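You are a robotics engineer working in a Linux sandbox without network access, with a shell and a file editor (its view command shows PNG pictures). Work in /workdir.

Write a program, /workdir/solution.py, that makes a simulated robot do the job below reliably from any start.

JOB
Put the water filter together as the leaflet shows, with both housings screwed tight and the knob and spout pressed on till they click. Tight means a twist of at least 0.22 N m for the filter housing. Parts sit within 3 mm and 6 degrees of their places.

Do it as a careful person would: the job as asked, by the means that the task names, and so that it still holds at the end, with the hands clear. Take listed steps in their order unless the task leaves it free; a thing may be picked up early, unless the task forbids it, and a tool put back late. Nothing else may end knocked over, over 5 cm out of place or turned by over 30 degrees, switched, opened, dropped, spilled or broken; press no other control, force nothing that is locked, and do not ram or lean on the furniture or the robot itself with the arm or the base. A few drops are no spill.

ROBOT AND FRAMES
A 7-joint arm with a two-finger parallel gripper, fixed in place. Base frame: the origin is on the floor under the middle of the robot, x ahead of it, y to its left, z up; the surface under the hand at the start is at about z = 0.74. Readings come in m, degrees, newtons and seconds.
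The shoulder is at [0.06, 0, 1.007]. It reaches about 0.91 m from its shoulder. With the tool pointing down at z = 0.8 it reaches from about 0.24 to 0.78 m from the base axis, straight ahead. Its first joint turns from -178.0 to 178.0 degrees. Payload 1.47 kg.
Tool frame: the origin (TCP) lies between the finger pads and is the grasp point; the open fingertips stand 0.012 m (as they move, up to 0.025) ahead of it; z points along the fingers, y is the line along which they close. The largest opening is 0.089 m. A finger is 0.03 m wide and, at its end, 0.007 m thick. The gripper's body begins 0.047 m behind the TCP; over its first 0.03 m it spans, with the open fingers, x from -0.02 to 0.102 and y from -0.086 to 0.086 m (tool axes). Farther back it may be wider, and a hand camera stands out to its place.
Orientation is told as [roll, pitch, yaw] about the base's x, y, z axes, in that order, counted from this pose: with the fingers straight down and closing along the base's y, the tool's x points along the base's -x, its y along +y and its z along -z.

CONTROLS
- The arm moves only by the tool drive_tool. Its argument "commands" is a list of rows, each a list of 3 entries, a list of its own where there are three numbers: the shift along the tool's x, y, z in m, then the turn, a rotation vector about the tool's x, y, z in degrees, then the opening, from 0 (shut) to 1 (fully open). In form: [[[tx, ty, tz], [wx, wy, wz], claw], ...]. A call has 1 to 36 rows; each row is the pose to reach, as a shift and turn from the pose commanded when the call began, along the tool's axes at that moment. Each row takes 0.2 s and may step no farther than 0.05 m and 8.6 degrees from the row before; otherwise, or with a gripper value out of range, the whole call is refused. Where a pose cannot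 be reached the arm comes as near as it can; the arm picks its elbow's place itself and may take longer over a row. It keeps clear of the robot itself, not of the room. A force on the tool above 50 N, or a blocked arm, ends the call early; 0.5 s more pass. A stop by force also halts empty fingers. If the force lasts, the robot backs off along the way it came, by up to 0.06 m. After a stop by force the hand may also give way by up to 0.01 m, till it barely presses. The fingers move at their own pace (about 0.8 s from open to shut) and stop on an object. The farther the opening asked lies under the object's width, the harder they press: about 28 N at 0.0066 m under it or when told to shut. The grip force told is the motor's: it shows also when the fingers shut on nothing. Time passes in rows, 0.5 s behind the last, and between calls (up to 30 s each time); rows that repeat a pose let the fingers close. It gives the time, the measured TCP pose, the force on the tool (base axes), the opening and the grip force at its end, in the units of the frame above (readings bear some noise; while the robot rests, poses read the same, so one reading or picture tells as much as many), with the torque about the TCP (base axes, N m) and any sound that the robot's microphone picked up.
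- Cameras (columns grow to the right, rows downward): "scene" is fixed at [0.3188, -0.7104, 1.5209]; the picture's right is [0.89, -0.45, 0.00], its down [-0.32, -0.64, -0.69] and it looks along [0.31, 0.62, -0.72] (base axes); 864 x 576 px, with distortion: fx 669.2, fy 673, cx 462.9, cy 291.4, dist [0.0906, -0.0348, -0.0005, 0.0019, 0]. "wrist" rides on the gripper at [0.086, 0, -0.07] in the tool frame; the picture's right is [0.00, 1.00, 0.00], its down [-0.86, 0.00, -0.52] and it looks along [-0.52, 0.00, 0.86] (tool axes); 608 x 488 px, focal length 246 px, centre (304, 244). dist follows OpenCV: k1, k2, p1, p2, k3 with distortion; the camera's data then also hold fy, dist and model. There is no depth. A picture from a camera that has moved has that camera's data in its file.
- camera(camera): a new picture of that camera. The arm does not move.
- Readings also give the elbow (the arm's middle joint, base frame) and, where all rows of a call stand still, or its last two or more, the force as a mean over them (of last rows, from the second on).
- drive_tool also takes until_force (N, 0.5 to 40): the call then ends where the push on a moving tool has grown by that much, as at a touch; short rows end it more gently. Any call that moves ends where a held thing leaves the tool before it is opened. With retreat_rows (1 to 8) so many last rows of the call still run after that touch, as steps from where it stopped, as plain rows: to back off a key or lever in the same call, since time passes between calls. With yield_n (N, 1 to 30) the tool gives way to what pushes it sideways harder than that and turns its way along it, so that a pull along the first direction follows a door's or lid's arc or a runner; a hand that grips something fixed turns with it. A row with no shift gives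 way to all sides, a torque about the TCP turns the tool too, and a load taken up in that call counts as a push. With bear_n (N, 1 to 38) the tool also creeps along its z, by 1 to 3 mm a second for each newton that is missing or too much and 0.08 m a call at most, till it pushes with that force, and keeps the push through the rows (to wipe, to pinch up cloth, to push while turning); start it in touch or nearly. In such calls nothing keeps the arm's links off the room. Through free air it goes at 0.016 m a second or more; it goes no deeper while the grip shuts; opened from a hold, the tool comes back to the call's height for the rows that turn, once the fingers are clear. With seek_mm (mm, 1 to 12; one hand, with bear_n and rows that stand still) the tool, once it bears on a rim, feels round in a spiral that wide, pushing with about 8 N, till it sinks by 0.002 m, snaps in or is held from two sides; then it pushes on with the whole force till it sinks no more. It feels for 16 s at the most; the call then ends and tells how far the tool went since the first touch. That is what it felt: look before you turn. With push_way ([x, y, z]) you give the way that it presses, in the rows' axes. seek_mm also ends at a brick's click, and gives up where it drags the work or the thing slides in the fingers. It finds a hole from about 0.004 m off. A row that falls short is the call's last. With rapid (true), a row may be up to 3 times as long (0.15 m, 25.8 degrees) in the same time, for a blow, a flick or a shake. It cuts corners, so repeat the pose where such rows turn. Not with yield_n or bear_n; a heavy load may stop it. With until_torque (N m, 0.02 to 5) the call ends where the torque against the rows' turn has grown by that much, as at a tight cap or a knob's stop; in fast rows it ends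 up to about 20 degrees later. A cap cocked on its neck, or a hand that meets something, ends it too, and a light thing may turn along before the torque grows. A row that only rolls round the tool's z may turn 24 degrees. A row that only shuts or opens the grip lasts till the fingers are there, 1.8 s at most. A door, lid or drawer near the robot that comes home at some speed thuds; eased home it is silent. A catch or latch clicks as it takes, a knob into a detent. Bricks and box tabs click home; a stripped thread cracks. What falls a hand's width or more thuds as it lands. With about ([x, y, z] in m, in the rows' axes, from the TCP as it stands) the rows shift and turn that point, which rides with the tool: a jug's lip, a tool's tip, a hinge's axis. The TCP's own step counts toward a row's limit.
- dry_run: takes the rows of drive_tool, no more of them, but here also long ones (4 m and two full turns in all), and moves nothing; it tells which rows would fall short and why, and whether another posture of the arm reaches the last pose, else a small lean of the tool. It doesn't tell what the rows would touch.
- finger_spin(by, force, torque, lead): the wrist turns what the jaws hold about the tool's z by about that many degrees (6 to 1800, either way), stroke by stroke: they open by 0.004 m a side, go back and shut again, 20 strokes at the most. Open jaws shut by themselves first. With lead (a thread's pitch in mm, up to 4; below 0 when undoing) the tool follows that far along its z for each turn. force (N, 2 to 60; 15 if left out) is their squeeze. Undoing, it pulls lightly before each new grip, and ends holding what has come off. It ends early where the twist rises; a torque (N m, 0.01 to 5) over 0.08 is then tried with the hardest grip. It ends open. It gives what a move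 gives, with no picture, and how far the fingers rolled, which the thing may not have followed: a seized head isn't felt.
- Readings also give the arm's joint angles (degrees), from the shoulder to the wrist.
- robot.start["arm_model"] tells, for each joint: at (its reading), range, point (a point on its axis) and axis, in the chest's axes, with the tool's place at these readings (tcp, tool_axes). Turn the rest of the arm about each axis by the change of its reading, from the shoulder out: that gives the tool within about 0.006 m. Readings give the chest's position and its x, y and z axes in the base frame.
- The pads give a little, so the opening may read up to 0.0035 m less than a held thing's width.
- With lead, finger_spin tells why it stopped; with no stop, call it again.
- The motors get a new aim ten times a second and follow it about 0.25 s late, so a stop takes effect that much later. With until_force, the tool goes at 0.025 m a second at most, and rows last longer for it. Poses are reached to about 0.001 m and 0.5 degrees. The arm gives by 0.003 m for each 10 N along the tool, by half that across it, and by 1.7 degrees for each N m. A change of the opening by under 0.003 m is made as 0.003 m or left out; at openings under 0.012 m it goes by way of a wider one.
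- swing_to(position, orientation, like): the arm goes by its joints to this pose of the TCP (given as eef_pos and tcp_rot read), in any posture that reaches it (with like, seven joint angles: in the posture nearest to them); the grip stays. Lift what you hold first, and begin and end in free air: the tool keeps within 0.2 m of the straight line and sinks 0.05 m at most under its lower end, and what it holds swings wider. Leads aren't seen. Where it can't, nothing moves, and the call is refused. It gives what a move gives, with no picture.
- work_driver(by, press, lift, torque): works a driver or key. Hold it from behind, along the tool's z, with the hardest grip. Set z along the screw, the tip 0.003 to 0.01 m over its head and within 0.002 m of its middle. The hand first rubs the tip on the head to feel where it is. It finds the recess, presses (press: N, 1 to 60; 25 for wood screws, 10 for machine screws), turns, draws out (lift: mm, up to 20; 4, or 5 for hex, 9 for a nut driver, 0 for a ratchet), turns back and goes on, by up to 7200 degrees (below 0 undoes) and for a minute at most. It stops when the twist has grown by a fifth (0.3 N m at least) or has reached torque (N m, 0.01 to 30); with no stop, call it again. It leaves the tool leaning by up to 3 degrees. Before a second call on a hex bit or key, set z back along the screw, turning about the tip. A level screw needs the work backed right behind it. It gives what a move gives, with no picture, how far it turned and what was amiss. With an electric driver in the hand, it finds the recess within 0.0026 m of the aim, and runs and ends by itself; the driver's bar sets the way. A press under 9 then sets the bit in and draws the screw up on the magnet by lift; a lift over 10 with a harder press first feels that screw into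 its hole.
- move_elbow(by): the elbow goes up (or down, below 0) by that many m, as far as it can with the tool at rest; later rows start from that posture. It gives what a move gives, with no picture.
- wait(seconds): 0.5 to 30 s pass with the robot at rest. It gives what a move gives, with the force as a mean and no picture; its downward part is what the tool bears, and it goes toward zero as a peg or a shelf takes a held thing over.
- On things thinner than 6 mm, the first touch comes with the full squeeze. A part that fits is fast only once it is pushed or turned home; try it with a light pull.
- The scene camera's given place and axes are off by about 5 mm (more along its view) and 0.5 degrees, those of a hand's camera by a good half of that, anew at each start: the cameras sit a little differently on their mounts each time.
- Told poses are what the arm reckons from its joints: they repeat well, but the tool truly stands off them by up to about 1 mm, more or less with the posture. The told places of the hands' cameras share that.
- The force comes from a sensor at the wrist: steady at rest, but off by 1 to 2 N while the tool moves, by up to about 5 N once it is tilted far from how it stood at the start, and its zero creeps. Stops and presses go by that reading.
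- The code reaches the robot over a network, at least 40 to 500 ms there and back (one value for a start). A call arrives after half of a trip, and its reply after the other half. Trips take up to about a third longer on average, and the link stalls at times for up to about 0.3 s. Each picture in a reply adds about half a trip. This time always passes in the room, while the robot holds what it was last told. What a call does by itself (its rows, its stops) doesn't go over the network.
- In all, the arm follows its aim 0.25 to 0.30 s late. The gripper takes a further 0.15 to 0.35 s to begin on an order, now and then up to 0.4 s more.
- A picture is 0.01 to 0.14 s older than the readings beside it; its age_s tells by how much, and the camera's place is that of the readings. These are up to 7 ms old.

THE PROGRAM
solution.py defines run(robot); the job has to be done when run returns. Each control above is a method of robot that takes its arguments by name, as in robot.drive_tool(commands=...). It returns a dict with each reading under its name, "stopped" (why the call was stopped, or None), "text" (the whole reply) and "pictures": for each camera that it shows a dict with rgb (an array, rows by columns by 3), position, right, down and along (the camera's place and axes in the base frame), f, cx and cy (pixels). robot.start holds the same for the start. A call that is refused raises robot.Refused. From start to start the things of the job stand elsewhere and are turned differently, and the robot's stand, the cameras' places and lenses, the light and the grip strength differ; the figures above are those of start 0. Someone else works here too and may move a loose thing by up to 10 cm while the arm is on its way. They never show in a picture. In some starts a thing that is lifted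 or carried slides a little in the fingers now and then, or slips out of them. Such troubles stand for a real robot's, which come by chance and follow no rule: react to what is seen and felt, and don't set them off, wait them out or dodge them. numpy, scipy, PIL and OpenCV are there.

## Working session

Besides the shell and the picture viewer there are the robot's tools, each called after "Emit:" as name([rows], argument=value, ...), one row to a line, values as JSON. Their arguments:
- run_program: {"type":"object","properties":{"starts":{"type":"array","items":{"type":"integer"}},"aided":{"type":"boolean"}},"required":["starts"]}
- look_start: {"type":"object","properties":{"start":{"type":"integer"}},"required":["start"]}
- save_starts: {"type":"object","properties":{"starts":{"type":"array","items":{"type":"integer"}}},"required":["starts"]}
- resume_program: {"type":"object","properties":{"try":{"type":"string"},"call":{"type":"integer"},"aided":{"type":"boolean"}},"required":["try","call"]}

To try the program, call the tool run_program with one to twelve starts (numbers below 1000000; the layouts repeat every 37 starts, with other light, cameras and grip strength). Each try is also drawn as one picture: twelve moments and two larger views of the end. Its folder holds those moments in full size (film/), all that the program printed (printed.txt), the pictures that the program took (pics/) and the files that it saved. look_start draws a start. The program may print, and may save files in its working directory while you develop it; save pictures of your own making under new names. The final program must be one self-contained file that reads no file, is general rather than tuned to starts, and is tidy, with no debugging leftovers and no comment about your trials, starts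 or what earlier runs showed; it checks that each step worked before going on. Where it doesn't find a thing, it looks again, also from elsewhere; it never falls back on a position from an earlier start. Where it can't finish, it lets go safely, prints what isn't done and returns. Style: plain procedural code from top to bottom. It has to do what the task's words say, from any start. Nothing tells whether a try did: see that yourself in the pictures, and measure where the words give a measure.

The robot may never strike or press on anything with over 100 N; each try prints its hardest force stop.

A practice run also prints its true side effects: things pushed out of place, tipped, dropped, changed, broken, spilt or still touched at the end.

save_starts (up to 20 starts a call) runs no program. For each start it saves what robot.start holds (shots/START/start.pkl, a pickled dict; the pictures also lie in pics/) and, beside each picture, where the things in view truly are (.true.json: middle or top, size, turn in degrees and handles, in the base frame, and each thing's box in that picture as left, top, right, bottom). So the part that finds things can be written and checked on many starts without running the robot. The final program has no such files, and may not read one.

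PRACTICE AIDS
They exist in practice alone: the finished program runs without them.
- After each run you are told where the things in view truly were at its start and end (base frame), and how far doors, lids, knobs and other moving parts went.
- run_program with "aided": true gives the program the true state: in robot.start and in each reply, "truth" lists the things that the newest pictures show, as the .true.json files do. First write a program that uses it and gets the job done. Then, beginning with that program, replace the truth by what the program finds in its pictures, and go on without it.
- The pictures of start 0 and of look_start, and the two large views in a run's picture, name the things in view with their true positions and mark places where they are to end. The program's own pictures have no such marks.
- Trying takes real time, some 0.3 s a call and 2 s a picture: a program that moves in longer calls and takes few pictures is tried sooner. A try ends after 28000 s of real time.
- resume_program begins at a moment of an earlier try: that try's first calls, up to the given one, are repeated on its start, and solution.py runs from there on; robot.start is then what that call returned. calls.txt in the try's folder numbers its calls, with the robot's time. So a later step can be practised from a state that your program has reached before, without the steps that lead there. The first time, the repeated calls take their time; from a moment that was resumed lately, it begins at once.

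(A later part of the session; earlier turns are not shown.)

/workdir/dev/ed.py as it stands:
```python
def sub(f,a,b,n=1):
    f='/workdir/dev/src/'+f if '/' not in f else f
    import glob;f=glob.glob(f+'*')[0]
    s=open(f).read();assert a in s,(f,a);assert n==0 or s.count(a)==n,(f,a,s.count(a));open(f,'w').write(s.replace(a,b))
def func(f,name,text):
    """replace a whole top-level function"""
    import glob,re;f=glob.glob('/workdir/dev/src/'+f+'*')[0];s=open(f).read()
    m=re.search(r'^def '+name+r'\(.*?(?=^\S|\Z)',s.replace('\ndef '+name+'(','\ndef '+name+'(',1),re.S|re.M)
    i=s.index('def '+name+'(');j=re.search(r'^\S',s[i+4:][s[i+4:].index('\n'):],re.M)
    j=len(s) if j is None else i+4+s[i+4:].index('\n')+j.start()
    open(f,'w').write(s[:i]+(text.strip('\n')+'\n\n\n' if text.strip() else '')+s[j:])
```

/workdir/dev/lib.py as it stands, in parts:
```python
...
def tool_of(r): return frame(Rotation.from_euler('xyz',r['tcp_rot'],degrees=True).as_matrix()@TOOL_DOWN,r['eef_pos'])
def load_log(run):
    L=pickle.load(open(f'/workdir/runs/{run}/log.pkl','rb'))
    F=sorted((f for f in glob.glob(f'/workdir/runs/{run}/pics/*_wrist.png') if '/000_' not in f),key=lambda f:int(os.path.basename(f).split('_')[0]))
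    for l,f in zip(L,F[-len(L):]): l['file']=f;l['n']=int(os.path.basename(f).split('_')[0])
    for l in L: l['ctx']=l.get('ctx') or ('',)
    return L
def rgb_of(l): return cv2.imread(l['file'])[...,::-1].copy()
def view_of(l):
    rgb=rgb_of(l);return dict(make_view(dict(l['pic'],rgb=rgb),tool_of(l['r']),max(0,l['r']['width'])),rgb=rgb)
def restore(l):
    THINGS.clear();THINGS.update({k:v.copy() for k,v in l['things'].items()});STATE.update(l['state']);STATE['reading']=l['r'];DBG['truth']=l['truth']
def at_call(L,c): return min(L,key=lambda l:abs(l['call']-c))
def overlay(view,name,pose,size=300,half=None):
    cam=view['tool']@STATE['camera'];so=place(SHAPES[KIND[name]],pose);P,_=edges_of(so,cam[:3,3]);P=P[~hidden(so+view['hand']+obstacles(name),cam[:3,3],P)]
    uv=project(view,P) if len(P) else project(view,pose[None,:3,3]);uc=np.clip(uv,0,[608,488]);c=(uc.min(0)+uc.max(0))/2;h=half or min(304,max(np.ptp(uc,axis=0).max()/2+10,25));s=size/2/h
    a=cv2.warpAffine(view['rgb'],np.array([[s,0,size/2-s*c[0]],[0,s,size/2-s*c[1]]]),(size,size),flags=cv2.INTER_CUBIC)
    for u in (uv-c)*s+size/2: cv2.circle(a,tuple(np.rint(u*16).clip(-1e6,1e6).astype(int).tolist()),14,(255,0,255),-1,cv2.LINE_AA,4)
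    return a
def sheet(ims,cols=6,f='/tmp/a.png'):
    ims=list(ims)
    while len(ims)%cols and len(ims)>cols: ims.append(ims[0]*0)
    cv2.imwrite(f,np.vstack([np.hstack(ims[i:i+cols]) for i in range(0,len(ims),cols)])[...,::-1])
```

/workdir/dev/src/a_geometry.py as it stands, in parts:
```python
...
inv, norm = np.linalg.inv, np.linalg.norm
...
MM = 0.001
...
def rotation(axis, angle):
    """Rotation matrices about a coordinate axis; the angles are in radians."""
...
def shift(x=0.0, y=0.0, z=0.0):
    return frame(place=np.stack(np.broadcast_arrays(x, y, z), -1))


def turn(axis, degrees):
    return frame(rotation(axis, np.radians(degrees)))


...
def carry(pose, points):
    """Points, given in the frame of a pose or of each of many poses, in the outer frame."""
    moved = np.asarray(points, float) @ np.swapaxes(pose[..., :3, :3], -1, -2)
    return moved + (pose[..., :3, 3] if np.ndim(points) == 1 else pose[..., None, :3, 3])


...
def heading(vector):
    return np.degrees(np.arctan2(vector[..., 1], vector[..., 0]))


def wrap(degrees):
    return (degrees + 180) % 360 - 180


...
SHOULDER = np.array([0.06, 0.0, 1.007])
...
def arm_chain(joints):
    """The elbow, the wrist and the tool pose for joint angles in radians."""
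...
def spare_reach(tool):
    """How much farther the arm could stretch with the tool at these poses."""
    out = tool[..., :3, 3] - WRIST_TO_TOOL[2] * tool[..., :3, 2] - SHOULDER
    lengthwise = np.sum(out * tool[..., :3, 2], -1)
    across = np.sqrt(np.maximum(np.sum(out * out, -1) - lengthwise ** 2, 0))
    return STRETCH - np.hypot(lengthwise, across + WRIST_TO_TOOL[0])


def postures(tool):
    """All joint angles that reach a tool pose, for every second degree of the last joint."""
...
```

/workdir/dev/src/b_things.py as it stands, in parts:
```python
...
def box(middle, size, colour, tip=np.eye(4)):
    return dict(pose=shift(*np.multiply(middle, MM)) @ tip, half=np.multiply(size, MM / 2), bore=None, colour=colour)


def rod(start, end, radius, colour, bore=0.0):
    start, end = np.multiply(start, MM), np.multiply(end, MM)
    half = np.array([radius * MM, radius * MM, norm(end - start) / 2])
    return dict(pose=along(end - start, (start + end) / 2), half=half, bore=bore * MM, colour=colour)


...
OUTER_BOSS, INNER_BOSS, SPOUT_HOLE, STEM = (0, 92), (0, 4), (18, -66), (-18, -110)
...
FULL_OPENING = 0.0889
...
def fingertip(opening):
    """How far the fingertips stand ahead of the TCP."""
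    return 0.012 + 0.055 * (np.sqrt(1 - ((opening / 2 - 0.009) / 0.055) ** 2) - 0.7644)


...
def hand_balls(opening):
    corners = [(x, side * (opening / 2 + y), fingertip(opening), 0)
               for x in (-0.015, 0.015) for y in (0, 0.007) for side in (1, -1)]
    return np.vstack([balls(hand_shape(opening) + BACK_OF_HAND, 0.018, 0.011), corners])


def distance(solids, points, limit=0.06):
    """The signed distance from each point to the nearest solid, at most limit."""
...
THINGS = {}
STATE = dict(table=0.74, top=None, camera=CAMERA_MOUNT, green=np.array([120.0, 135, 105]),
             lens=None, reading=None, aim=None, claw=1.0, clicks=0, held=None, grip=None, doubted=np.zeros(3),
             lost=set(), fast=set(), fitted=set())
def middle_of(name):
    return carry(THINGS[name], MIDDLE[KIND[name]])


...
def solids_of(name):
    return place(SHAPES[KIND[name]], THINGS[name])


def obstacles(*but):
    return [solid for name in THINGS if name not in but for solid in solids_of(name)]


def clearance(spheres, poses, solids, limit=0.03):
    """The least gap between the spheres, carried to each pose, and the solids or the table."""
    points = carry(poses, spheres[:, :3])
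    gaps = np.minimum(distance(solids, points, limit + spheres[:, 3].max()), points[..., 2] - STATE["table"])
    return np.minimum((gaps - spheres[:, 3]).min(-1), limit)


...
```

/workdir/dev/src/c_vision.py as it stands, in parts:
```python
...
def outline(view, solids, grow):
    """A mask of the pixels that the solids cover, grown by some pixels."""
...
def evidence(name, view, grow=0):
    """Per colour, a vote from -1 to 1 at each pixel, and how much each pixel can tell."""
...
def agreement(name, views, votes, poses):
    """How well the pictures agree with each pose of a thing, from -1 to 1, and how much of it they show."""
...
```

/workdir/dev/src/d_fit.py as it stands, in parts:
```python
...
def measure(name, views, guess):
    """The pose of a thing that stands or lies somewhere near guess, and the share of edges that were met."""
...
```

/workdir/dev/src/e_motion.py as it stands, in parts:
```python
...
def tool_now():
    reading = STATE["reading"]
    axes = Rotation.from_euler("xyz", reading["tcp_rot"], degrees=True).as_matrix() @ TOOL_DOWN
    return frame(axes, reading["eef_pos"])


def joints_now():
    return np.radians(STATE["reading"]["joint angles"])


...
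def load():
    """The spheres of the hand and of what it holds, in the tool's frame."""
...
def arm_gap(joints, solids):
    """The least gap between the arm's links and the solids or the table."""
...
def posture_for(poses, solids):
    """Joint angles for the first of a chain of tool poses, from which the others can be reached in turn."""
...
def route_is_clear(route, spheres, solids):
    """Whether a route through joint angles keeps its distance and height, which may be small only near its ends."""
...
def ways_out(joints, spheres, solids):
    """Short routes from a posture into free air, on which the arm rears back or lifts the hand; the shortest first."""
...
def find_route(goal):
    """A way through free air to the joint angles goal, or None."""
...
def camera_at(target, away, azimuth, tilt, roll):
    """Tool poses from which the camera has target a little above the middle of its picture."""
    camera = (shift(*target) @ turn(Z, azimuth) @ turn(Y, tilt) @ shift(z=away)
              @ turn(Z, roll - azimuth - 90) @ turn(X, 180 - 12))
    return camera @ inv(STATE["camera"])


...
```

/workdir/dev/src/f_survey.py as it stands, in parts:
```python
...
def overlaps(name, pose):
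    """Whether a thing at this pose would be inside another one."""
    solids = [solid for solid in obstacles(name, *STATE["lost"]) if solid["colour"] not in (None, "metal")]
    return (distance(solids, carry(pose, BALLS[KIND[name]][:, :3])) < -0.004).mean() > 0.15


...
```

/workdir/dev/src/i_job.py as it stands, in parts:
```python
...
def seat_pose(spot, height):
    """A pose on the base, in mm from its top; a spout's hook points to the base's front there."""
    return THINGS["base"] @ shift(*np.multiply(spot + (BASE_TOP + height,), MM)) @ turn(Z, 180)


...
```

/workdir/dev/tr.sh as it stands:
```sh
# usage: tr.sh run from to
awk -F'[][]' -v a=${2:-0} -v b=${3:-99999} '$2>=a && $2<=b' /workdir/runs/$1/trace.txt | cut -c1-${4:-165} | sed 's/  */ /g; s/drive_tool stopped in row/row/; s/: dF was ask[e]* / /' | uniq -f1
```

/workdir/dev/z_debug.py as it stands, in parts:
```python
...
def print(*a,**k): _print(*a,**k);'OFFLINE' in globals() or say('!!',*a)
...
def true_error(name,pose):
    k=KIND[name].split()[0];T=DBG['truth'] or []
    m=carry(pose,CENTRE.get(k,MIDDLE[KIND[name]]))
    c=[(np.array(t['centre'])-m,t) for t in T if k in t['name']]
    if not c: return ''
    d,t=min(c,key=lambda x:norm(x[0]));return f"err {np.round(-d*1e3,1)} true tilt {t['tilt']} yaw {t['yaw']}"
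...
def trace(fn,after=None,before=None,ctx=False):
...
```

```bash
cd /workdir && ls runs/019_start0/film; cat > /tmp/t6.py <<'EOF'
exec(open('/workdir/dev/lib.py').read())
L=load_log('019_start0');l=at_call(L,438);restore(l);print(l['call'],l['ctx'],np.degrees(joints_now()),tool_now())
T=tool_now();sp=hand_balls(0.044)
for d in (0,0.01,0.015,0.02,0.03,0.06):
    P=T@shift(z=d);pts=carry(P,sp[:,:3]);out=[]
    for n in THINGS:
        g=distance(solids_of(n),pts,0.06)-sp[:,3];i=g.argmin()
        if g[i]<0.03: out.append((n,round(float(g[i])*1e3,1),np.round(sp[i]*1e3)))
    g=pts[:,2]-sp[:,3]-STATE['table'];i=g.argmin();print(d,out,'table',round(g[i]*1e3,1),np.round(sp[i]*1e3))
e,w,t=arm_chain(joints_now());print(e,w)
for n in THINGS: print(n,middle_of(n),round(float(arm_gap(joints_now(),solids_of(n))),3))
cv2.imwrite('/tmp/a.png',rgb_of(l)[...,::-1])
EOF
python3 /tmp/t6.py
```

```text
00_0s.png
01_46s.png
02_95s.png
03_133s.png
04_185s.png
05_259s.png
06_322s.png
07_496s.png
08_732s.png
09_903s.png
10_1054s.png
11_1174s.png
438 ('pick', 'spout') [ -35.7   67.7   19.    59.1   47.    74.3 -129. ] [[-0.0098  0.9615  0.2746  0.7346]
 [ 0.4678 -0.2383  0.8511 -0.099 ]
 [ 0.8838  0.1368 -0.4475  0.7978]
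 [ 0.      0.      0.      1.    ]]
0 [('base', 21.1, array([ -5., -32.,  13.,   3.])), ('spout', 27.3, array([-15., -22.,  23.,   0.])), ('black cartridge', 18.5, array([  0., -50., -49.,   9.])), ('first housing', 10.5, array([  0., -50., -49.,   9.]))] table 29.9 [-15. -29.  23.   0.]
0.01 [('base', 19.5, array([-45.,  -4., -90.,  13.])), ('spout', 23.9, array([-15., -22.,  23.,   0.])), ('second ring', 29.3, array([  0., -41., -34.,   9.])), ('black cartridge', 15.2, array([  0., -50., -49.,   9.])), ('first housing', 7.2, array([  0., -50., -49.,   9.]))] table 25.4 [-15. -29.  23.   0.]
0.015 [('base', 18.2, array([ -6., -35., -24.,   8.])), ('spout', 22.4, array([-15., -22.,  23.,   0.])), ('second ring', 27.8, array([  0., -50., -49.,   9.])), ('black cartridge', 14.2, array([  0., -50., -49.,   9.])), ('first housing', 6.2, array([  0., -50., -49.,   9.]))] table 23.2 [-15. -29.  23.   0.]
0.02 [('base', 16.7, array([ -6., -35., -24.,   8.])), ('spout', 21.1, array([-15., -22.,  23.,   0.])), ('second ring', 25.5, array([  0., -50., -49.,   9.])), ('black cartridge', 13.6, array([  0., -50., -49.,   9.])), ('first housing', 5.6, array([  0., -50., -49.,   9.]))] table 21.0 [-15. -29.  23.   0.]
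0.03 [('base', 14.3, array([ -6., -35., -24.,   8.])), ('spout', 16.2, array([-15.,  22.,  23.,   0.])), ('second ring', 21.5, array([  0., -50., -49.,   9.])), ('black cartridge', 13.9, array([  0., -50., -49.,   9.])), ('first housing', 5.9, array([  0., -50., -49.,   9.]))] table 16.5 [-15. -29.  23.   0.]
0.06 [('base', 7.0, array([-10., -33., -62.,  15.])), ('spout', 8.8, array([-12.,  26.,  20.,   4.])), ('second ring', 19.4, array([  0., -50., -49.,   9.])), ('black cartridge', 19.7, array([ 18., -32., -94.,  18.])), ('first housing', 11.7, array([ 18., -32., -94.,  18.]))] table 3.1 [-15. -29.  23.   0.]
[ 0.3054 -0.1553  1.0723] [ 0.6098 -0.2722  0.942 ]
leaflet [ 0.9719 -0.0702  0.869 ] 0.05
base [ 0.6399 -0.1001  0.7745] 0.05
rack [ 0.5898 -0.3896  0.7446] 0.05
block [ 0.7295 -0.3302  0.752 ] 0.05
spout [ 0.7717 -0.0813  0.7494] 0.05
first ring [ 0.6398 -0.0081  0.7702] 0.05
second ring [ 0.6397 -0.0961  0.7702] 0.05
white cartridge [ 0.64   -0.0081  0.8302] 0.05
black cartridge [ 0.6398 -0.0961  0.8302] 0.05
second housing [ 0.6398 -0.0081  0.8351] 0.05
first housing [ 0.6397 -0.0961  0.8351] 0.05
knob [ 0.6217 -0.21    0.7782] 0.05
```

View /workdir/runs/019_start0/film.png

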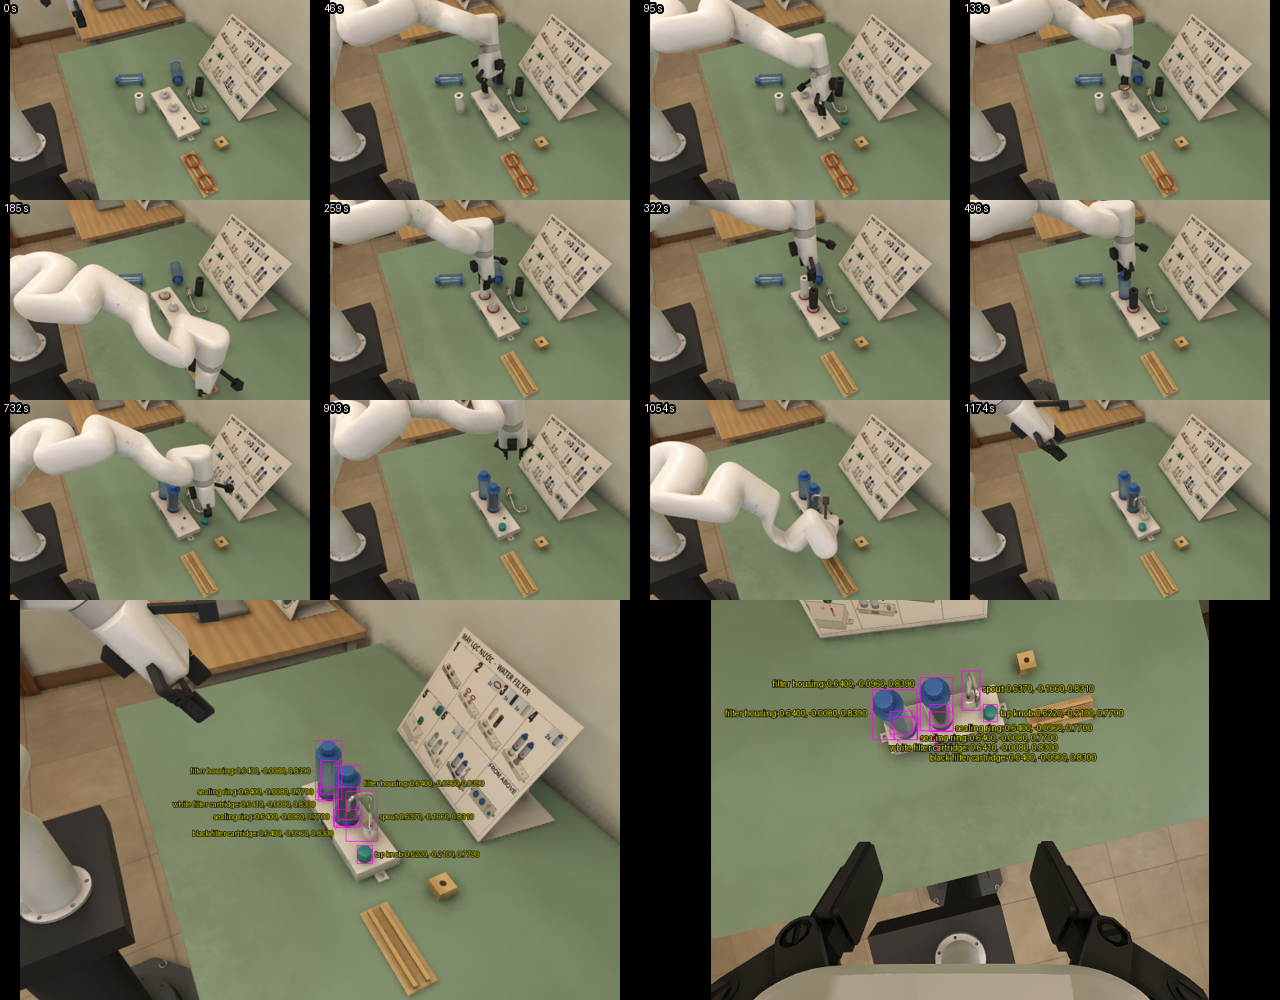

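```bash
cd /workdir && cat > /tmp/e4.py <<'EOF'
exec(open('/workdir/dev/ed.py').read())
func('b_','hand_shape','''
def hand_shape(opening):
    inner, tip = opening / MM / 2, fingertip(opening) / MM
    swung = np.arcsin((FULL_OPENING / MM / 2 - 9) / 55) - np.arcsin((inner - 9) / 55)
    knuckle = np.array([0, 35, -91]) + rotation(X, swung) @ [0, 42, 23]
    solids = [box((0, 0, -62), (50, 96, 30), None)]
    for side in (1, -1):
        solids += [box((0, side * (inner + 3.5), tip - 20), (30, 7, 40), None),
                   box((0, side * (inner + 9.5), tip - 24), (16, 6.5, 34), None),
                   box((0, side * (inner + 11), tip - 47), (27, 19, 15), None),
                   rod((0, side * (inner + 16), tip - 50), knuckle * [1, side, 1], 10, None),
                   rod((0, side * 35, -91), knuckle * [1, side, 1], 10, None),
                   rod((0, side * (inner + 9), tip - 50), (0, side * 20, -62), 11, None)]
    return solids
''')
EOF
python3 /tmp/e4.py; cat > /tmp/t7.py <<'EOF'
exec(open('/workdir/dev/lib.py').read())
L=load_log('019_start0');ims=[]
for w in (0.089,0.044,0.022,0.01):
    l=min(L,key=lambda l:abs(l['r']['width']-w));restore(l);v=view_of(l);a=np.clip(v['rgb'].astype(float)**0.6*9.2,0,255).astype(np.uint8)
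    m=outline(v,v['hand'][1:],0).astype(np.uint8);cs,_=cv2.findContours(m,cv2.RETR_LIST,cv2.CHAIN_APPROX_NONE);cv2.drawContours(a,cs,-1,(255,0,255),1)
    ims.append(a[250:])
sheet(ims,2)
L=load_log('019_start18');ims=[]
for l in L:
    if 535<l['call']<606:
        restore(l);v=view_of(l);print(l['call'],l['ctx'],STATE['lost']);ims.append(overlay(v,'spout',seat_pose(SPOUT_HOLE,-15.5),250))
sheet(ims[:12],6,'/tmp/b.png')
EOF
python3 /tmp/t7.py;  bash dev/tr.sh 019_start18 0 500 | grep -n -B6 -A6 "out of reach" | cut -c1-220 | head -40
```

```text
538 ('inspect', 'spout') set()
543 ('inspect', 'spout') set()
556 ('inspect', 'spout') set()
561 ('inspect', 'spout') set()
564 ('inspect', 'spout') set()
569 ('inspect', 'spout') set()
573 ('find_missing', 'spout') {'spout'}
576 ('find_missing', 'spout') {'spout'}
579 ('find_missing', 'spout') {'spout'}
582 ('find_missing', 'spout') {'spout'}
585 ('find_missing', 'spout') {'spout'}
588 ('find_missing', 'spout') {'spout'}
591 ('find_missing', 'spout') {'spout'}
594 ('find_missing', 'spout') {'spout'}
597 ('find_missing', 'spout') {'spout'}
600 ('find_missing', 'spout') {'spout'}
603 ('find_missing', 'spout') {'spout'}
64-[292] row 21 z=0.8833 F=[0.3, 0.5, 0.2] w=0.0555
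65-[292] lowered [-0.1 0.3 -1.9] F [0.3, 0.5, 0.2]
66-[306] inspect 2s second housing at [0.5894 0.4422 0.844 ] tilt 0.3 err [-0.8 0.2 -0.3] true tilt 0 yaw -145.0
67-[306] is_at True [0.2 8.1 0.3] 
68-[313] finger_spin {'fingers rolled': 540.0} z=0.9199 F=[0.3, 0.1, 0.3] w=0.0475
69-[314] finger_spin the twist at the wrist rose to the torque asked for {'fingers rolled': 530.0} z=0.9163 F=[0.3, 0.2, 0.1] w=0.0475
70:[317] drive_tool {'out of reach, approached as far as the arm can': 'row 4 (row 4: the arm is stretched; short by 0.008 m and 0.0 degrees)'} z=0.9488 F=[0.2, 0.
71:[317] !! trying again: out of reach
72:[319] drive_tool {'out of reach, approached as far as the arm can': 'row 2 (row 2: the arm is stretched; short by 0.006 m and 0.0 degrees)'} z=0.9531 F=[0.3, 0.
73:[319] !! while drawing back: out of reach
74:[321] drive_tool {'out of reach, approached as far as the arm can': 'row 3 (row 3: the arm is stretched; short by 0.006 m and 0.0 degrees)'} z=0.9622 F=[0.2, 0.
75:[321] !! while drawing back: out of reach
76-[330] inspect 2s second housing at [0.5894 0.4422 0.8353] tilt 0.1 err [-0.8 0.2 -0.1] true tilt 0 yaw -146.0
77-[330] is_at True [ 0.3 -0.7 0.1] 
78-[337] finger_spin the twist at the wrist rose to the torque asked for {'fingers rolled': 0.0} z=0.9127 F=[0.2, 0.2, 0.2] w=0.0475
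79-[351] inspect 2s second housing at [0.5893 0.4424 0.835 ] tilt 0.1 err [-0.9 0.4 -0.4] true tilt 0 yaw -147.0
80-[351] is_at True [ 0. -1. 0.1] 
81-[351] ===== housing True t=630
```

View /tmp/a.png

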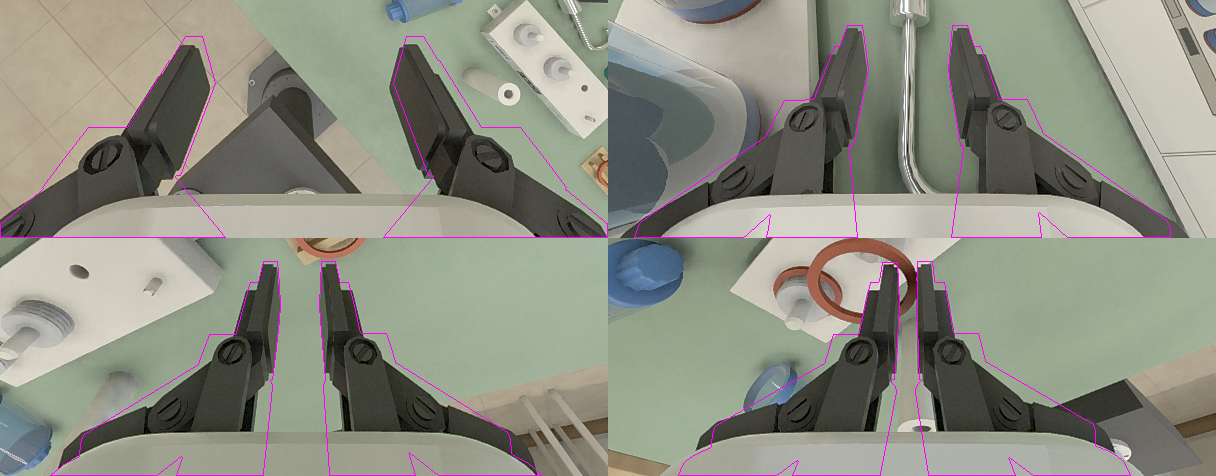

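View /tmp/b.png

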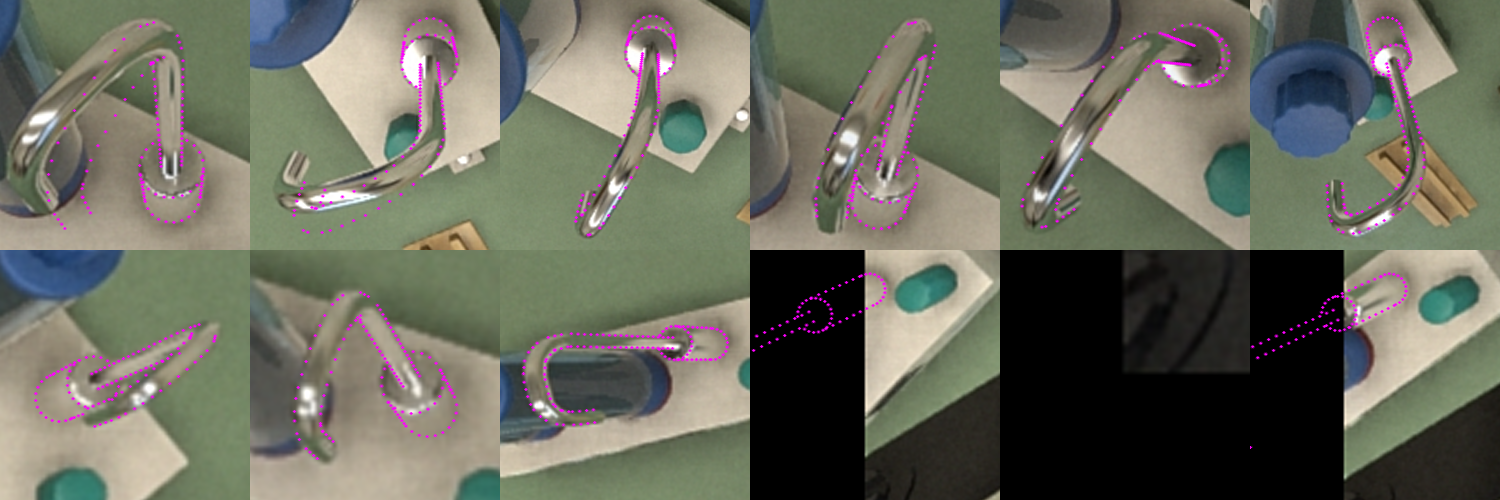

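```bash
cd /workdir && cat > /tmp/t8.py <<'EOF'
exec(open('/workdir/dev/lib.py').read())
import itertools
for run in sorted(os.listdir('runs')):
    if run<'017' or not os.path.exists(f'runs/{run}/trace.txt'): continue
    tr=open(f'runs/{run}/trace.txt').read()
    if '===== knob True' not in tr: continue
    L=load_log(run);S=[l for l in L if l['ctx'][:2]==('inspect','spout') and 'spout' in l['things'] and l['things']['spout'][2,2]>0.9]
    for a,b in list(zip(S[::2],S[1::2]))[:4]:
        restore(b);V=[view_of(a),view_of(b)];g=THINGS['spout'];votes=[evidence('spout',v) for v in V]
        out=[]
        for G in (g,g@turn(Z,25),g@turn(Z,90),shift(0.02,-0.02)@g):
            p,m=measure('spout',V,G);out.append(f"{m:.2f}/{agreement('spout',V,votes,p)[0]:+.2f}/{wrap(heading(p[:3,0])-heading(g[:3,0])):+.0f}")
        print(run,b['call'],out,overlaps('spout',g),true_error('spout',measure('spout',V,g)[0]))
EOF
python3 /tmp/t8.py
```

```text
018_start6 509 ['0.49/+0.32/+1', '0.36/-0.14/+21', '0.41/+0.11/+89', '0.14/+0.12/-1'] False err [ 0.4 -0.4  1.4] true tilt 0 yaw -104.0
018_start6 529 ['0.51/-0.02/-1', '0.28/+0.05/+28', '0.27/+0.06/+99', '0.16/-0.22/-0'] False err [-4.7  0.2 -9.3] true tilt 0 yaw -90.0
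018_start6 550 ['0.52/+0.19/-1', '0.38/-0.09/+24', '0.38/+0.08/+97', '0.12/-0.02/+7'] False err [-1.4  0.5  1.4] true tilt 0 yaw -90.0
018_start6 578 ['0.48/+0.15/+0', '0.35/-0.02/+23', '0.34/+0.06/+100', '0.18/-0.01/+8'] False err [-0.4  0.7  0.5] true tilt 0 yaw -90.0
019_start0 584 ['0.58/+0.12/-2', '0.49/+0.01/+27', '0.42/+0.05/+99', '0.25/-0.14/+4'] False err [-0.1  3.   0.3] true tilt 0 yaw -115.0
019_start0 604 ['0.61/+0.01/-2', '0.39/-0.02/+26', '0.40/+0.04/+99', '0.14/-0.14/+5'] False err [-1.8  1.  -5. ] true tilt 0 yaw -90.0
019_start0 623 ['0.70/-0.00/-0', '0.50/-0.06/+24', '0.49/+0.01/+93', '0.14/-0.08/+6'] False err [ 0.   0.6 -0.3] true tilt 0 yaw -90.0
019_start0 651 ['0.67/+0.03/+1', '0.50/+0.04/+21', '0.47/-0.02/+90', '0.18/+0.00/-0'] False err [-0.5 -0.2  0.2] true tilt 0 yaw -90.0
019_start1 552 ['0.51/+0.43/+2', '0.41/+0.04/+18', '0.40/+0.10/+92', '0.12/-0.01/-2'] False err [0.1 1.5 1.6] true tilt 0 yaw -100.0
019_start1 572 ['0.59/+0.05/-1', '0.40/+0.02/+30', '0.42/-0.01/+95', '0.12/+0.03/+4'] False err [ 0.  -0.3 -0.3] true tilt 0 yaw -91.0
019_start1 601 ['0.59/-0.02/+0', '0.41/-0.06/+24', '0.41/-0.03/+90', '0.18/-0.11/+7'] False err [ 0.5 -0.8 -0.7] true tilt 0 yaw -91.0
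019_start18 543 ['0.62/+0.47/+2', '0.45/-0.10/+26', '0.41/-0.10/+88', '0.13/-0.02/+5'] False err [-0.2  0.1  1.2] true tilt 0 yaw -104.0
019_start18 561 ['0.47/+0.13/-1', '0.39/-0.24/+22', '0.36/-0.16/+87', '0.19/-0.10/-1'] False err [-0.3  0.7  1.3] true tilt 0 yaw -90.0
019_start2 471 ['0.64/+0.08/-4', '0.46/-0.33/+23', '0.44/-0.21/+92', '0.20/-0.03/+4'] False err [ 0.4 -0.2  0.2] true tilt 0 yaw -124.0
019_start2 490 ['0.51/+0.14/-1', '0.34/-0.02/+23', '0.36/+0.13/+98', '0.12/+0.01/+0'] False err [-0.1  0.2 -2. ] true tilt 0 yaw -90.0
019_start2 518 ['0.52/+0.17/+1', '0.39/-0.34/+22', '0.38/-0.07/+90', '0.15/-0.14/+1'] False err [ 0.1  0.3 -0.1] true tilt 0 yaw -90.0
019_start21 473 ['0.66/+0.14/-2', '0.48/+0.04/+21', '0.44/+0.14/+100', '0.22/-0.21/-3'] False err [ 0.2  1.2 -0.7] true tilt 0 yaw -122.0
019_start21 493 ['0.60/+0.16/-1', '0.49/-0.07/+22', '0.47/-0.06/+93', '0.17/-0.12/+3'] False err [0.3 0.9 1.8] true tilt 0 yaw -90.0
019_start21 519 ['0.63/+0.38/+1', '0.46/-0.08/+26', '0.45/+0.04/+92', '0.18/-0.10/-3'] False err [ 0.4  0.9 -0.3] true tilt 0 yaw -90.0
```

```bash
cd /workdir && cat > /tmp/t9.py <<'EOF'
exec(open('/workdir/dev/lib.py').read())
L=load_log('019_start18')
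for l in L:
    if 570<l['call']<640: print(l['call'],l['r']['joint angles'],l['r']['eef_pos'])
restore(at_call(L,603))
for az in (-55,-20,20,55):
    spot = carry(shift(*SHOULDER[:2], STATE["table"]) @ turn(Z, az), [0.47, 0, 0])
    T=camera_at(spot, 0.52, az + 180, 12, az);q=posture_for([T],obstacles());print(az,np.round(np.degrees(q)),T[:3,3])
EOF
python3 /tmp/t9.py; sed -n 600,610p runs/019_start18/calls.txt; grep -h "REFUSED" runs/01[789]*/trace.txt | cut -d']' -f2 | sort | uniq -c; grep -c REFUSED runs/01[789]*/trace.txt
```

```text
573 [49.0, -33.8, 1.0, 130.1, 1.0, 52.7, -0.9] [0.3287, 0.3254, 1.1471]
576 [18.1, -33.8, 0.4, 129.9, 0.4, 53.0, 0.0] [0.4591, 0.1348, 1.1474]
579 [-13.1, -34.0, -0.3, 130.3, -0.1, 52.6, 0.0] [0.4696, -0.0975, 1.1467]
582 [-46.5, -33.9, 0.8, 130.1, 0.8, 52.7, -0.5] [0.3561, -0.3006, 1.1473]
585 [-68.2, -19.2, -0.1, 119.0, 0.2, 49.1, -0.1] [0.2439, -0.461, 1.1471]
588 [-35.7, -19.4, -0.4, 119.2, 0.0, 48.9, 0.0] [0.4604, -0.2929, 1.1467]
591 [-4.6, -19.3, 0.4, 119.0, 0.0, 49.1, 0.2] [0.5549, -0.0364, 1.1476]
594 [27.0, -19.2, 0.5, 118.9, 0.4, 49.3, -0.4] [0.4996, 0.2296, 1.1474]
597 [57.7, -19.3, 1.6, 119.0, 1.0, 49.1, -0.6] [0.3109, 0.4282, 1.1473]
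600 [56.3, -53.4, 1.2, 140.3, 1.8, 62.2, -1.6] [0.2307, 0.2775, 1.1473]
603 [22.8, -53.5, 0.5, 140.6, 0.8, 61.7, -0.6] [0.3592, 0.1309, 1.1471]
606 [-13.5, -53.3, -1.6, 140.2, -2.3, 62.3, 2.0] [0.3732, -0.0916, 1.1472]
612 [-41.9, -34.0, -0.8, 130.1, -0.4, 52.9, 0.6] [0.3684, -0.2863, 1.1476]
615 [-11.0, -33.8, -0.1, 130.0, 0.2, 52.8, -0.1] [0.4739, -0.0809, 1.1472]
618 [20.4, -33.9, 0.3, 129.9, 0.6, 53.2, -0.5] [0.4529, 0.1505, 1.148]
621 [51.5, -34.0, 1.1, 130.2, 1.2, 52.6, -0.8] [0.3137, 0.3367, 1.1474]
624 [65.4, -19.2, 1.7, 118.9, 1.2, 49.2, -0.8] [0.2497, 0.4589, 1.1472]
627 [35.9, -19.1, -0.3, 118.8, -0.1, 49.2, 0.1] [0.4645, 0.2885, 1.1475]
630 [3.3, -19.1, 0.3, 118.8, 0.3, 49.3, -0.1] [0.5556, 0.0323, 1.1471]
633 [-27.4, -19.2, -0.7, 119.0, -0.6, 49.0, 0.7] [0.4975, -0.235, 1.1478]
636 [-58.7, -19.1, -1.3, 118.8, -0.9, 49.3, 1.1] [0.3062, -0.4314, 1.1473]
-55 [-52. -53.  -2. 140.  -2.  62.   2.] [ 0.2476 -0.2672  1.1474]
-20 [-17. -53.  -2. 140.  -2.  62.   2.] [ 0.3669 -0.1113  1.1474]
20 [ 20. -53.   0. 140.   0.  62.   0.] [0.3666 0.112  1.1474]
55 [ 55. -53.   0. 140.   0.  62.   0.] [0.2469 0.2676 1.1474]
600 1076.3 s camera
601 1078.7 s swing_to
602 1079.8 s wait
603 1080.0 s camera
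604 1081.7 s swing_to
605 1082.8 s wait
606 1082.9 s camera
607 1084.3 s swing_to
608 1085.6 s wait
609 1086.5 s drive_tool
610 1087.8 s swing_to
     58      REFUSED swing_to it found no way there; nothing moved
runs/018_start1/trace.txt:0
runs/018_start18/trace.txt:1
runs/018_start2/trace.txt:0
runs/018_start21/trace.txt:0
runs/018_start3/trace.txt:0
runs/018_start6/trace.txt:0
runs/019_start0/trace.txt:0
runs/019_start1/trace.txt:0
runs/019_start18/trace.txt:53
runs/019_start2/trace.txt:1
runs/019_start21/trace.txt:2
runs/019_start3/trace.txt:1
```

```bash
cd /workdir && bash dev/tr.sh 019_start3 200 9999 | head -12; cat > /tmp/t10.py <<'EOF'
exec(open('/workdir/dev/lib.py').read())
L=load_log('019_start3');l=L[-1];restore(l)
print(l['call'],STATE['held'][0],np.degrees(joints_now()),tool_now())
n,h=STATE['held'];T=shift(z=-0.043)@tool_now();THINGS[n]=T@h;STATE['held']=None
T=T@shift(z=-0.06);o=postures(T);q=o[np.argmin(norm(o-joints_now(),axis=1))];print(np.degrees(q))
STATE['reading']=dict(l['r'],width=0.0889);STATE['reading']['joint angles']=np.degrees(q)
sp,so=load(),obstacles()
print('clear',clearance(sp,T,so),arm_gap(q,so))
for lift in (0.08,0.17):
    o=postures(shift(z=lift)@T)
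    if len(o): lf=o[np.argmin(norm(o-q,axis=1))];print(np.degrees(lf),route_is_clear([q,lf],sp,so))
print([len(r) for r in ways_out(q,sp,so)])
goal=np.radians(at_call(L,89)['r']['joint angles'])
t=time.time();r=find_route(goal);print(time.time()-t,np.degrees(r) if r else None)
EOF
python3 /tmp/t10.py
```

```text
[202] picked met 0.63 w 0.0547 dz 0.3
[204] hold met 0.59/0.59 w 0.0547 d [-0.4 -0. -0.6 0. 0.1 0.1] err [-0.4 -0.5 -0.1] true tilt 90 yaw 4.0
[204] place seat=False 0s tilt 70 yz 0.00 xz 0.94 spare 0.455
[207] REFUSED swing_to it found no way there; nothing moved
[213] hold met 0.63/0.63 w 0.0547 d [-0.2 -0.1 -0.3 0.1 -0.1 0.2] err [-0.8 0.2 -0.4] true tilt 0 yaw -110.0
[217] row 20 z=0.7894 F=[-0.8, 1.3, -0.3] w=0.0547
[217] lowered [ 0.1 0.5 -0.8] F [-0.8, 1.3, -0.3]
[220] !! trying again: the second ring could not be measured
[235] ===== ring False t=612
[235] !! not done: outer ring, inner ring, white cartridge, black cartridge, outer housing, inner housing, knob, spout
[235] !! cpu 735 pics 38
213 second housing [-113.    75.2   58.4  170.3  -40.2    1.6  -79.3] [[ 0.1726  0.8667  0.4681  0.3912]
 [ 0.2953 -0.4989  0.8148  0.1111]
 [ 0.9397 -0.0024 -0.342   0.8334]
 [ 0.      0.      0.      1.    ]]
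[-131.2645   76.8711   55.7665  169.4802  -38.4597   19.4181  -90.    ]
clear 0.03 0.05000000596046447
[-143.1469   79.3152   75.9121  174.5266  -32.9545   28.686   -78.    ] True
[-144.7843  102.2697   91.062   171.8722  -44.9562   45.9574  -48.    ] True
[1, 2, 2, 2, 2, 2, 3, 2, 3]
0.3943023681640625 None
```

View /workdir/runs/019_start3/film.png

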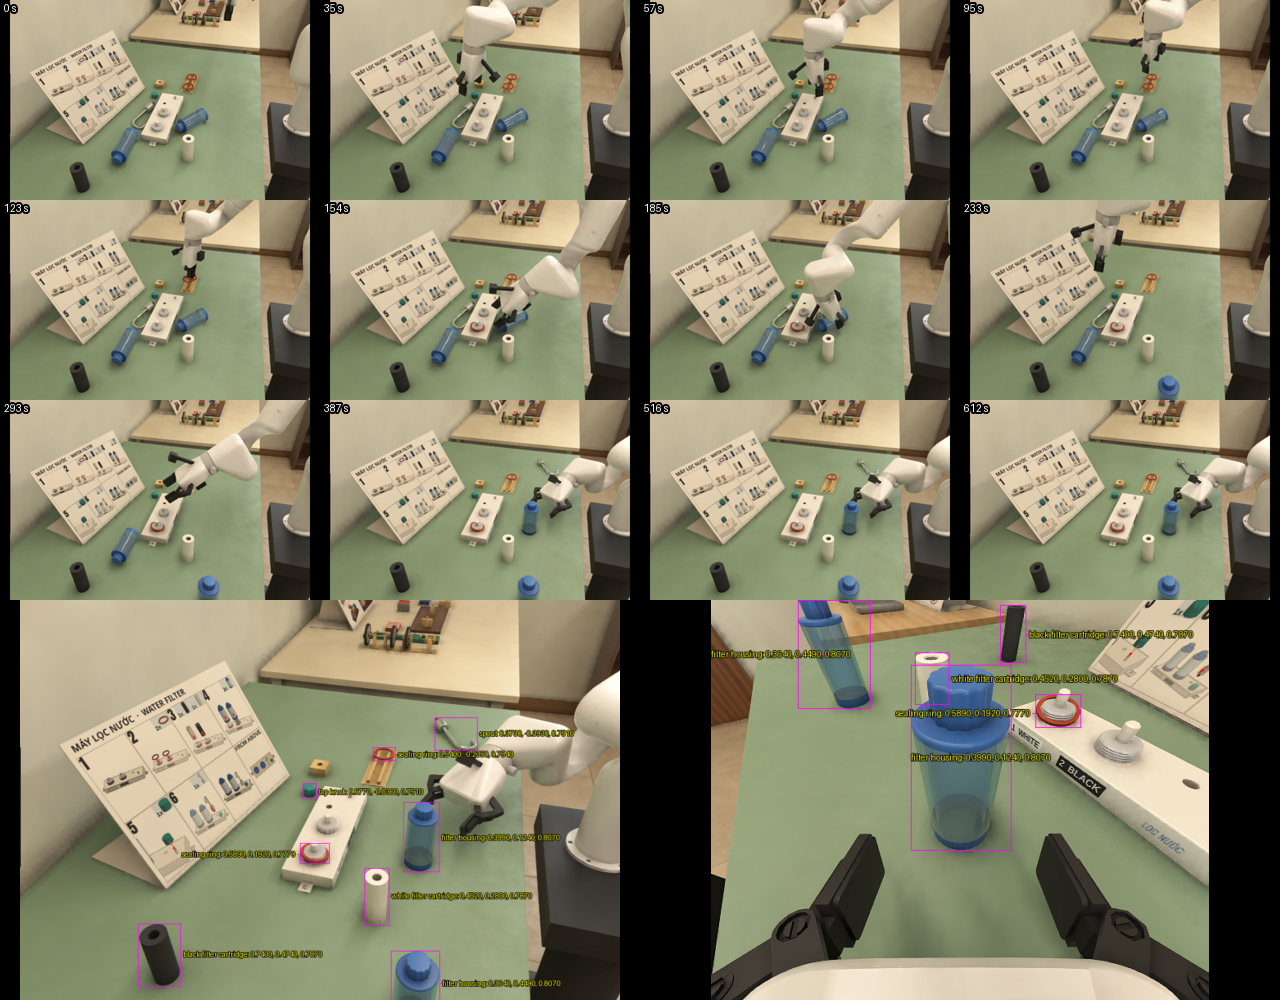

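```bash
cd /workdir && cat > /tmp/t11.py <<'EOF'
exec(open('/workdir/dev/lib.py').read())
for run in sorted(os.listdir('runs')):
    if run<'017' or not os.path.exists(f'runs/{run}/trace.txt'): continue
    L=load_log(run);Q=np.array([l['r']['joint angles'] for l in L]);sp=[spare_reach(tool_of(l['r'])) for l in L]
    print(run,np.round(Q.min(0)),np.round(Q.max(0)),round(max(sp),2))
for q4 in (130,140,150,155,160,170): print(q4,norm(arm_chain(np.radians([0,0,0,q4,0,0,0.]))[1]-SHOULDER))
EOF
python3 /tmp/t11.py; for s in 2 21; do grep -B2 -A2 REFUSED runs/019_start$s/trace.txt | cut -c1-160; done
```

```text
018_start1 [ -56.  -35.  -40.   52. -132.  -31. -130.] [ 52.  58.  19. 164. 141.  74. 156.] 0.52
018_start18 [ -56.  -47.  -48.   43.  -94.  -72. -138.] [ 64.  70.  44. 175. 101.  70. 131.] 0.51
018_start2 [ -70.  -47.   -9.   91.  -38.  -37. -138.] [ 48.  38.  66. 163.  60.  72. 130.] 0.42
018_start21 [ -66.  -48.  -30.   62.  -74.  -28. -100.] [ 48.  50.  11. 157.  37.  87. 138.] 0.4
018_start3 [ -54.  -48.  -30.   99.  -41.  -40. -138.] [ 76.  27.  53. 172.  59.  67. 139.] 0.46
018_start6 [ -61.  -48.  -31.   67. -142.  -74. -139.] [ 81.  51.  49. 169.  65.  84. 137.] 0.54
019_start0 [ -94.  -48.  -74.   38.  -86.  -70. -130.] [ 81.  69.  47. 175.  88.  82. 138.] 0.49
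019_start1 [ -92.  -63.  -83.   44.  -81.  -76. -138.] [ 85.  73.  44. 175. 128.  89. 138.] 0.52
019_start18 [ -69.  -54.  -22.   40. -110.  -77. -138.] [ 89.  72.  30. 168. 102.  77. 136.] 0.45
019_start2 [ -52.  -46.  -41.   54. -125.  -70. -138.] [ 71.  68.  37. 167. 136.  82. 102.] 0.53
019_start21 [ -74.  -48.  -28.   60. -103.  -43. -132.] [ 50.  55.  37. 169.  68.  85. 138.] 0.45
019_start3 [-113.  -35.  -43.   60.  -40.  -73. -138.] [ 74.  75.  63. 170. 145.  71. 122.] 0.52
130 0.3879130426288886
140 0.3416298221861677
150 0.2929814892731964
155 0.2679252560223162
160 0.24247935058535236
170 0.19080575882271544
[431] hold met 0.68/0.68 w 0.0279 d [-1.  -0.2  1.3 -0.  -3.6 -0.1] TAKEN [-1.  -0.2  1.3 -0.  -3.6 -0.1] err [ 0.1 -2.8 -1.4] true tilt 94 yaw 126.0
[431] place seat=True 0s tilt 64 yz -0.00 xz 0.90 spare 0.249
[432]     REFUSED swing_to it found no way there; nothing moved
[437] hold met 0.55/0.55 w 0.0279 d [ 1.8  0.  -2.4  0.   1.9  0. ] TAKEN [ 1.8  0.  -2.4  0.   1.9  0. ] err [-0.  -0.5  1.2] true tilt 3 yaw -123.0
[441]     drive_tool stopped in row 11: dF was ask  z=0.8112 F=[-0.9, 0.0, 0.0] w=0.0279
[242] hold met 0.72/0.72 w 0.0547 d [-1.  -0.   0.3 -0.   0.2 -0.1]  err [ 0.2  0.2 -0.1] true tilt 90 yaw -8.0
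[242] place seat=True 0s tilt 60 yz 0.00 xz 0.87 spare 0.354
[243]     REFUSED swing_to it found no way there; nothing moved
[248] hold met 0.74/0.74 w 0.0547 d [-1.1 -0.  -0.  -0.  -0.2 -0. ]  err [-0.1  1.1 -0.8] true tilt 0 yaw -154.0
[252]     drive_tool stopped in row 18: dF was ask  z=0.8447 F=[2.3, 1.1, -1.4] w=0.0547
--
[306] hold met 0.82/0.82 w 0.056 d [-0.6  0.1 -0.1  0.  -0.2  0.1]  err [-0.2  2.2  0.1] true tilt 90 yaw -169.0
[306] place seat=True 0s tilt 60 yz 0.00 xz 0.87 spare 0.347
[308]     REFUSED swing_to it found no way there; nothing moved
[313] hold met 0.78/0.78 w 0.056 d [-0.7  0.1 -0.2  0.  -0.5  0.1]  err [ 0.6  1.4 -0.9] true tilt 0 yaw -180.0
[317]     drive_tool stopped in row 18: dF was ask  z=0.8572 F=[2.3, 1.9, -0.4] w=0.056
```

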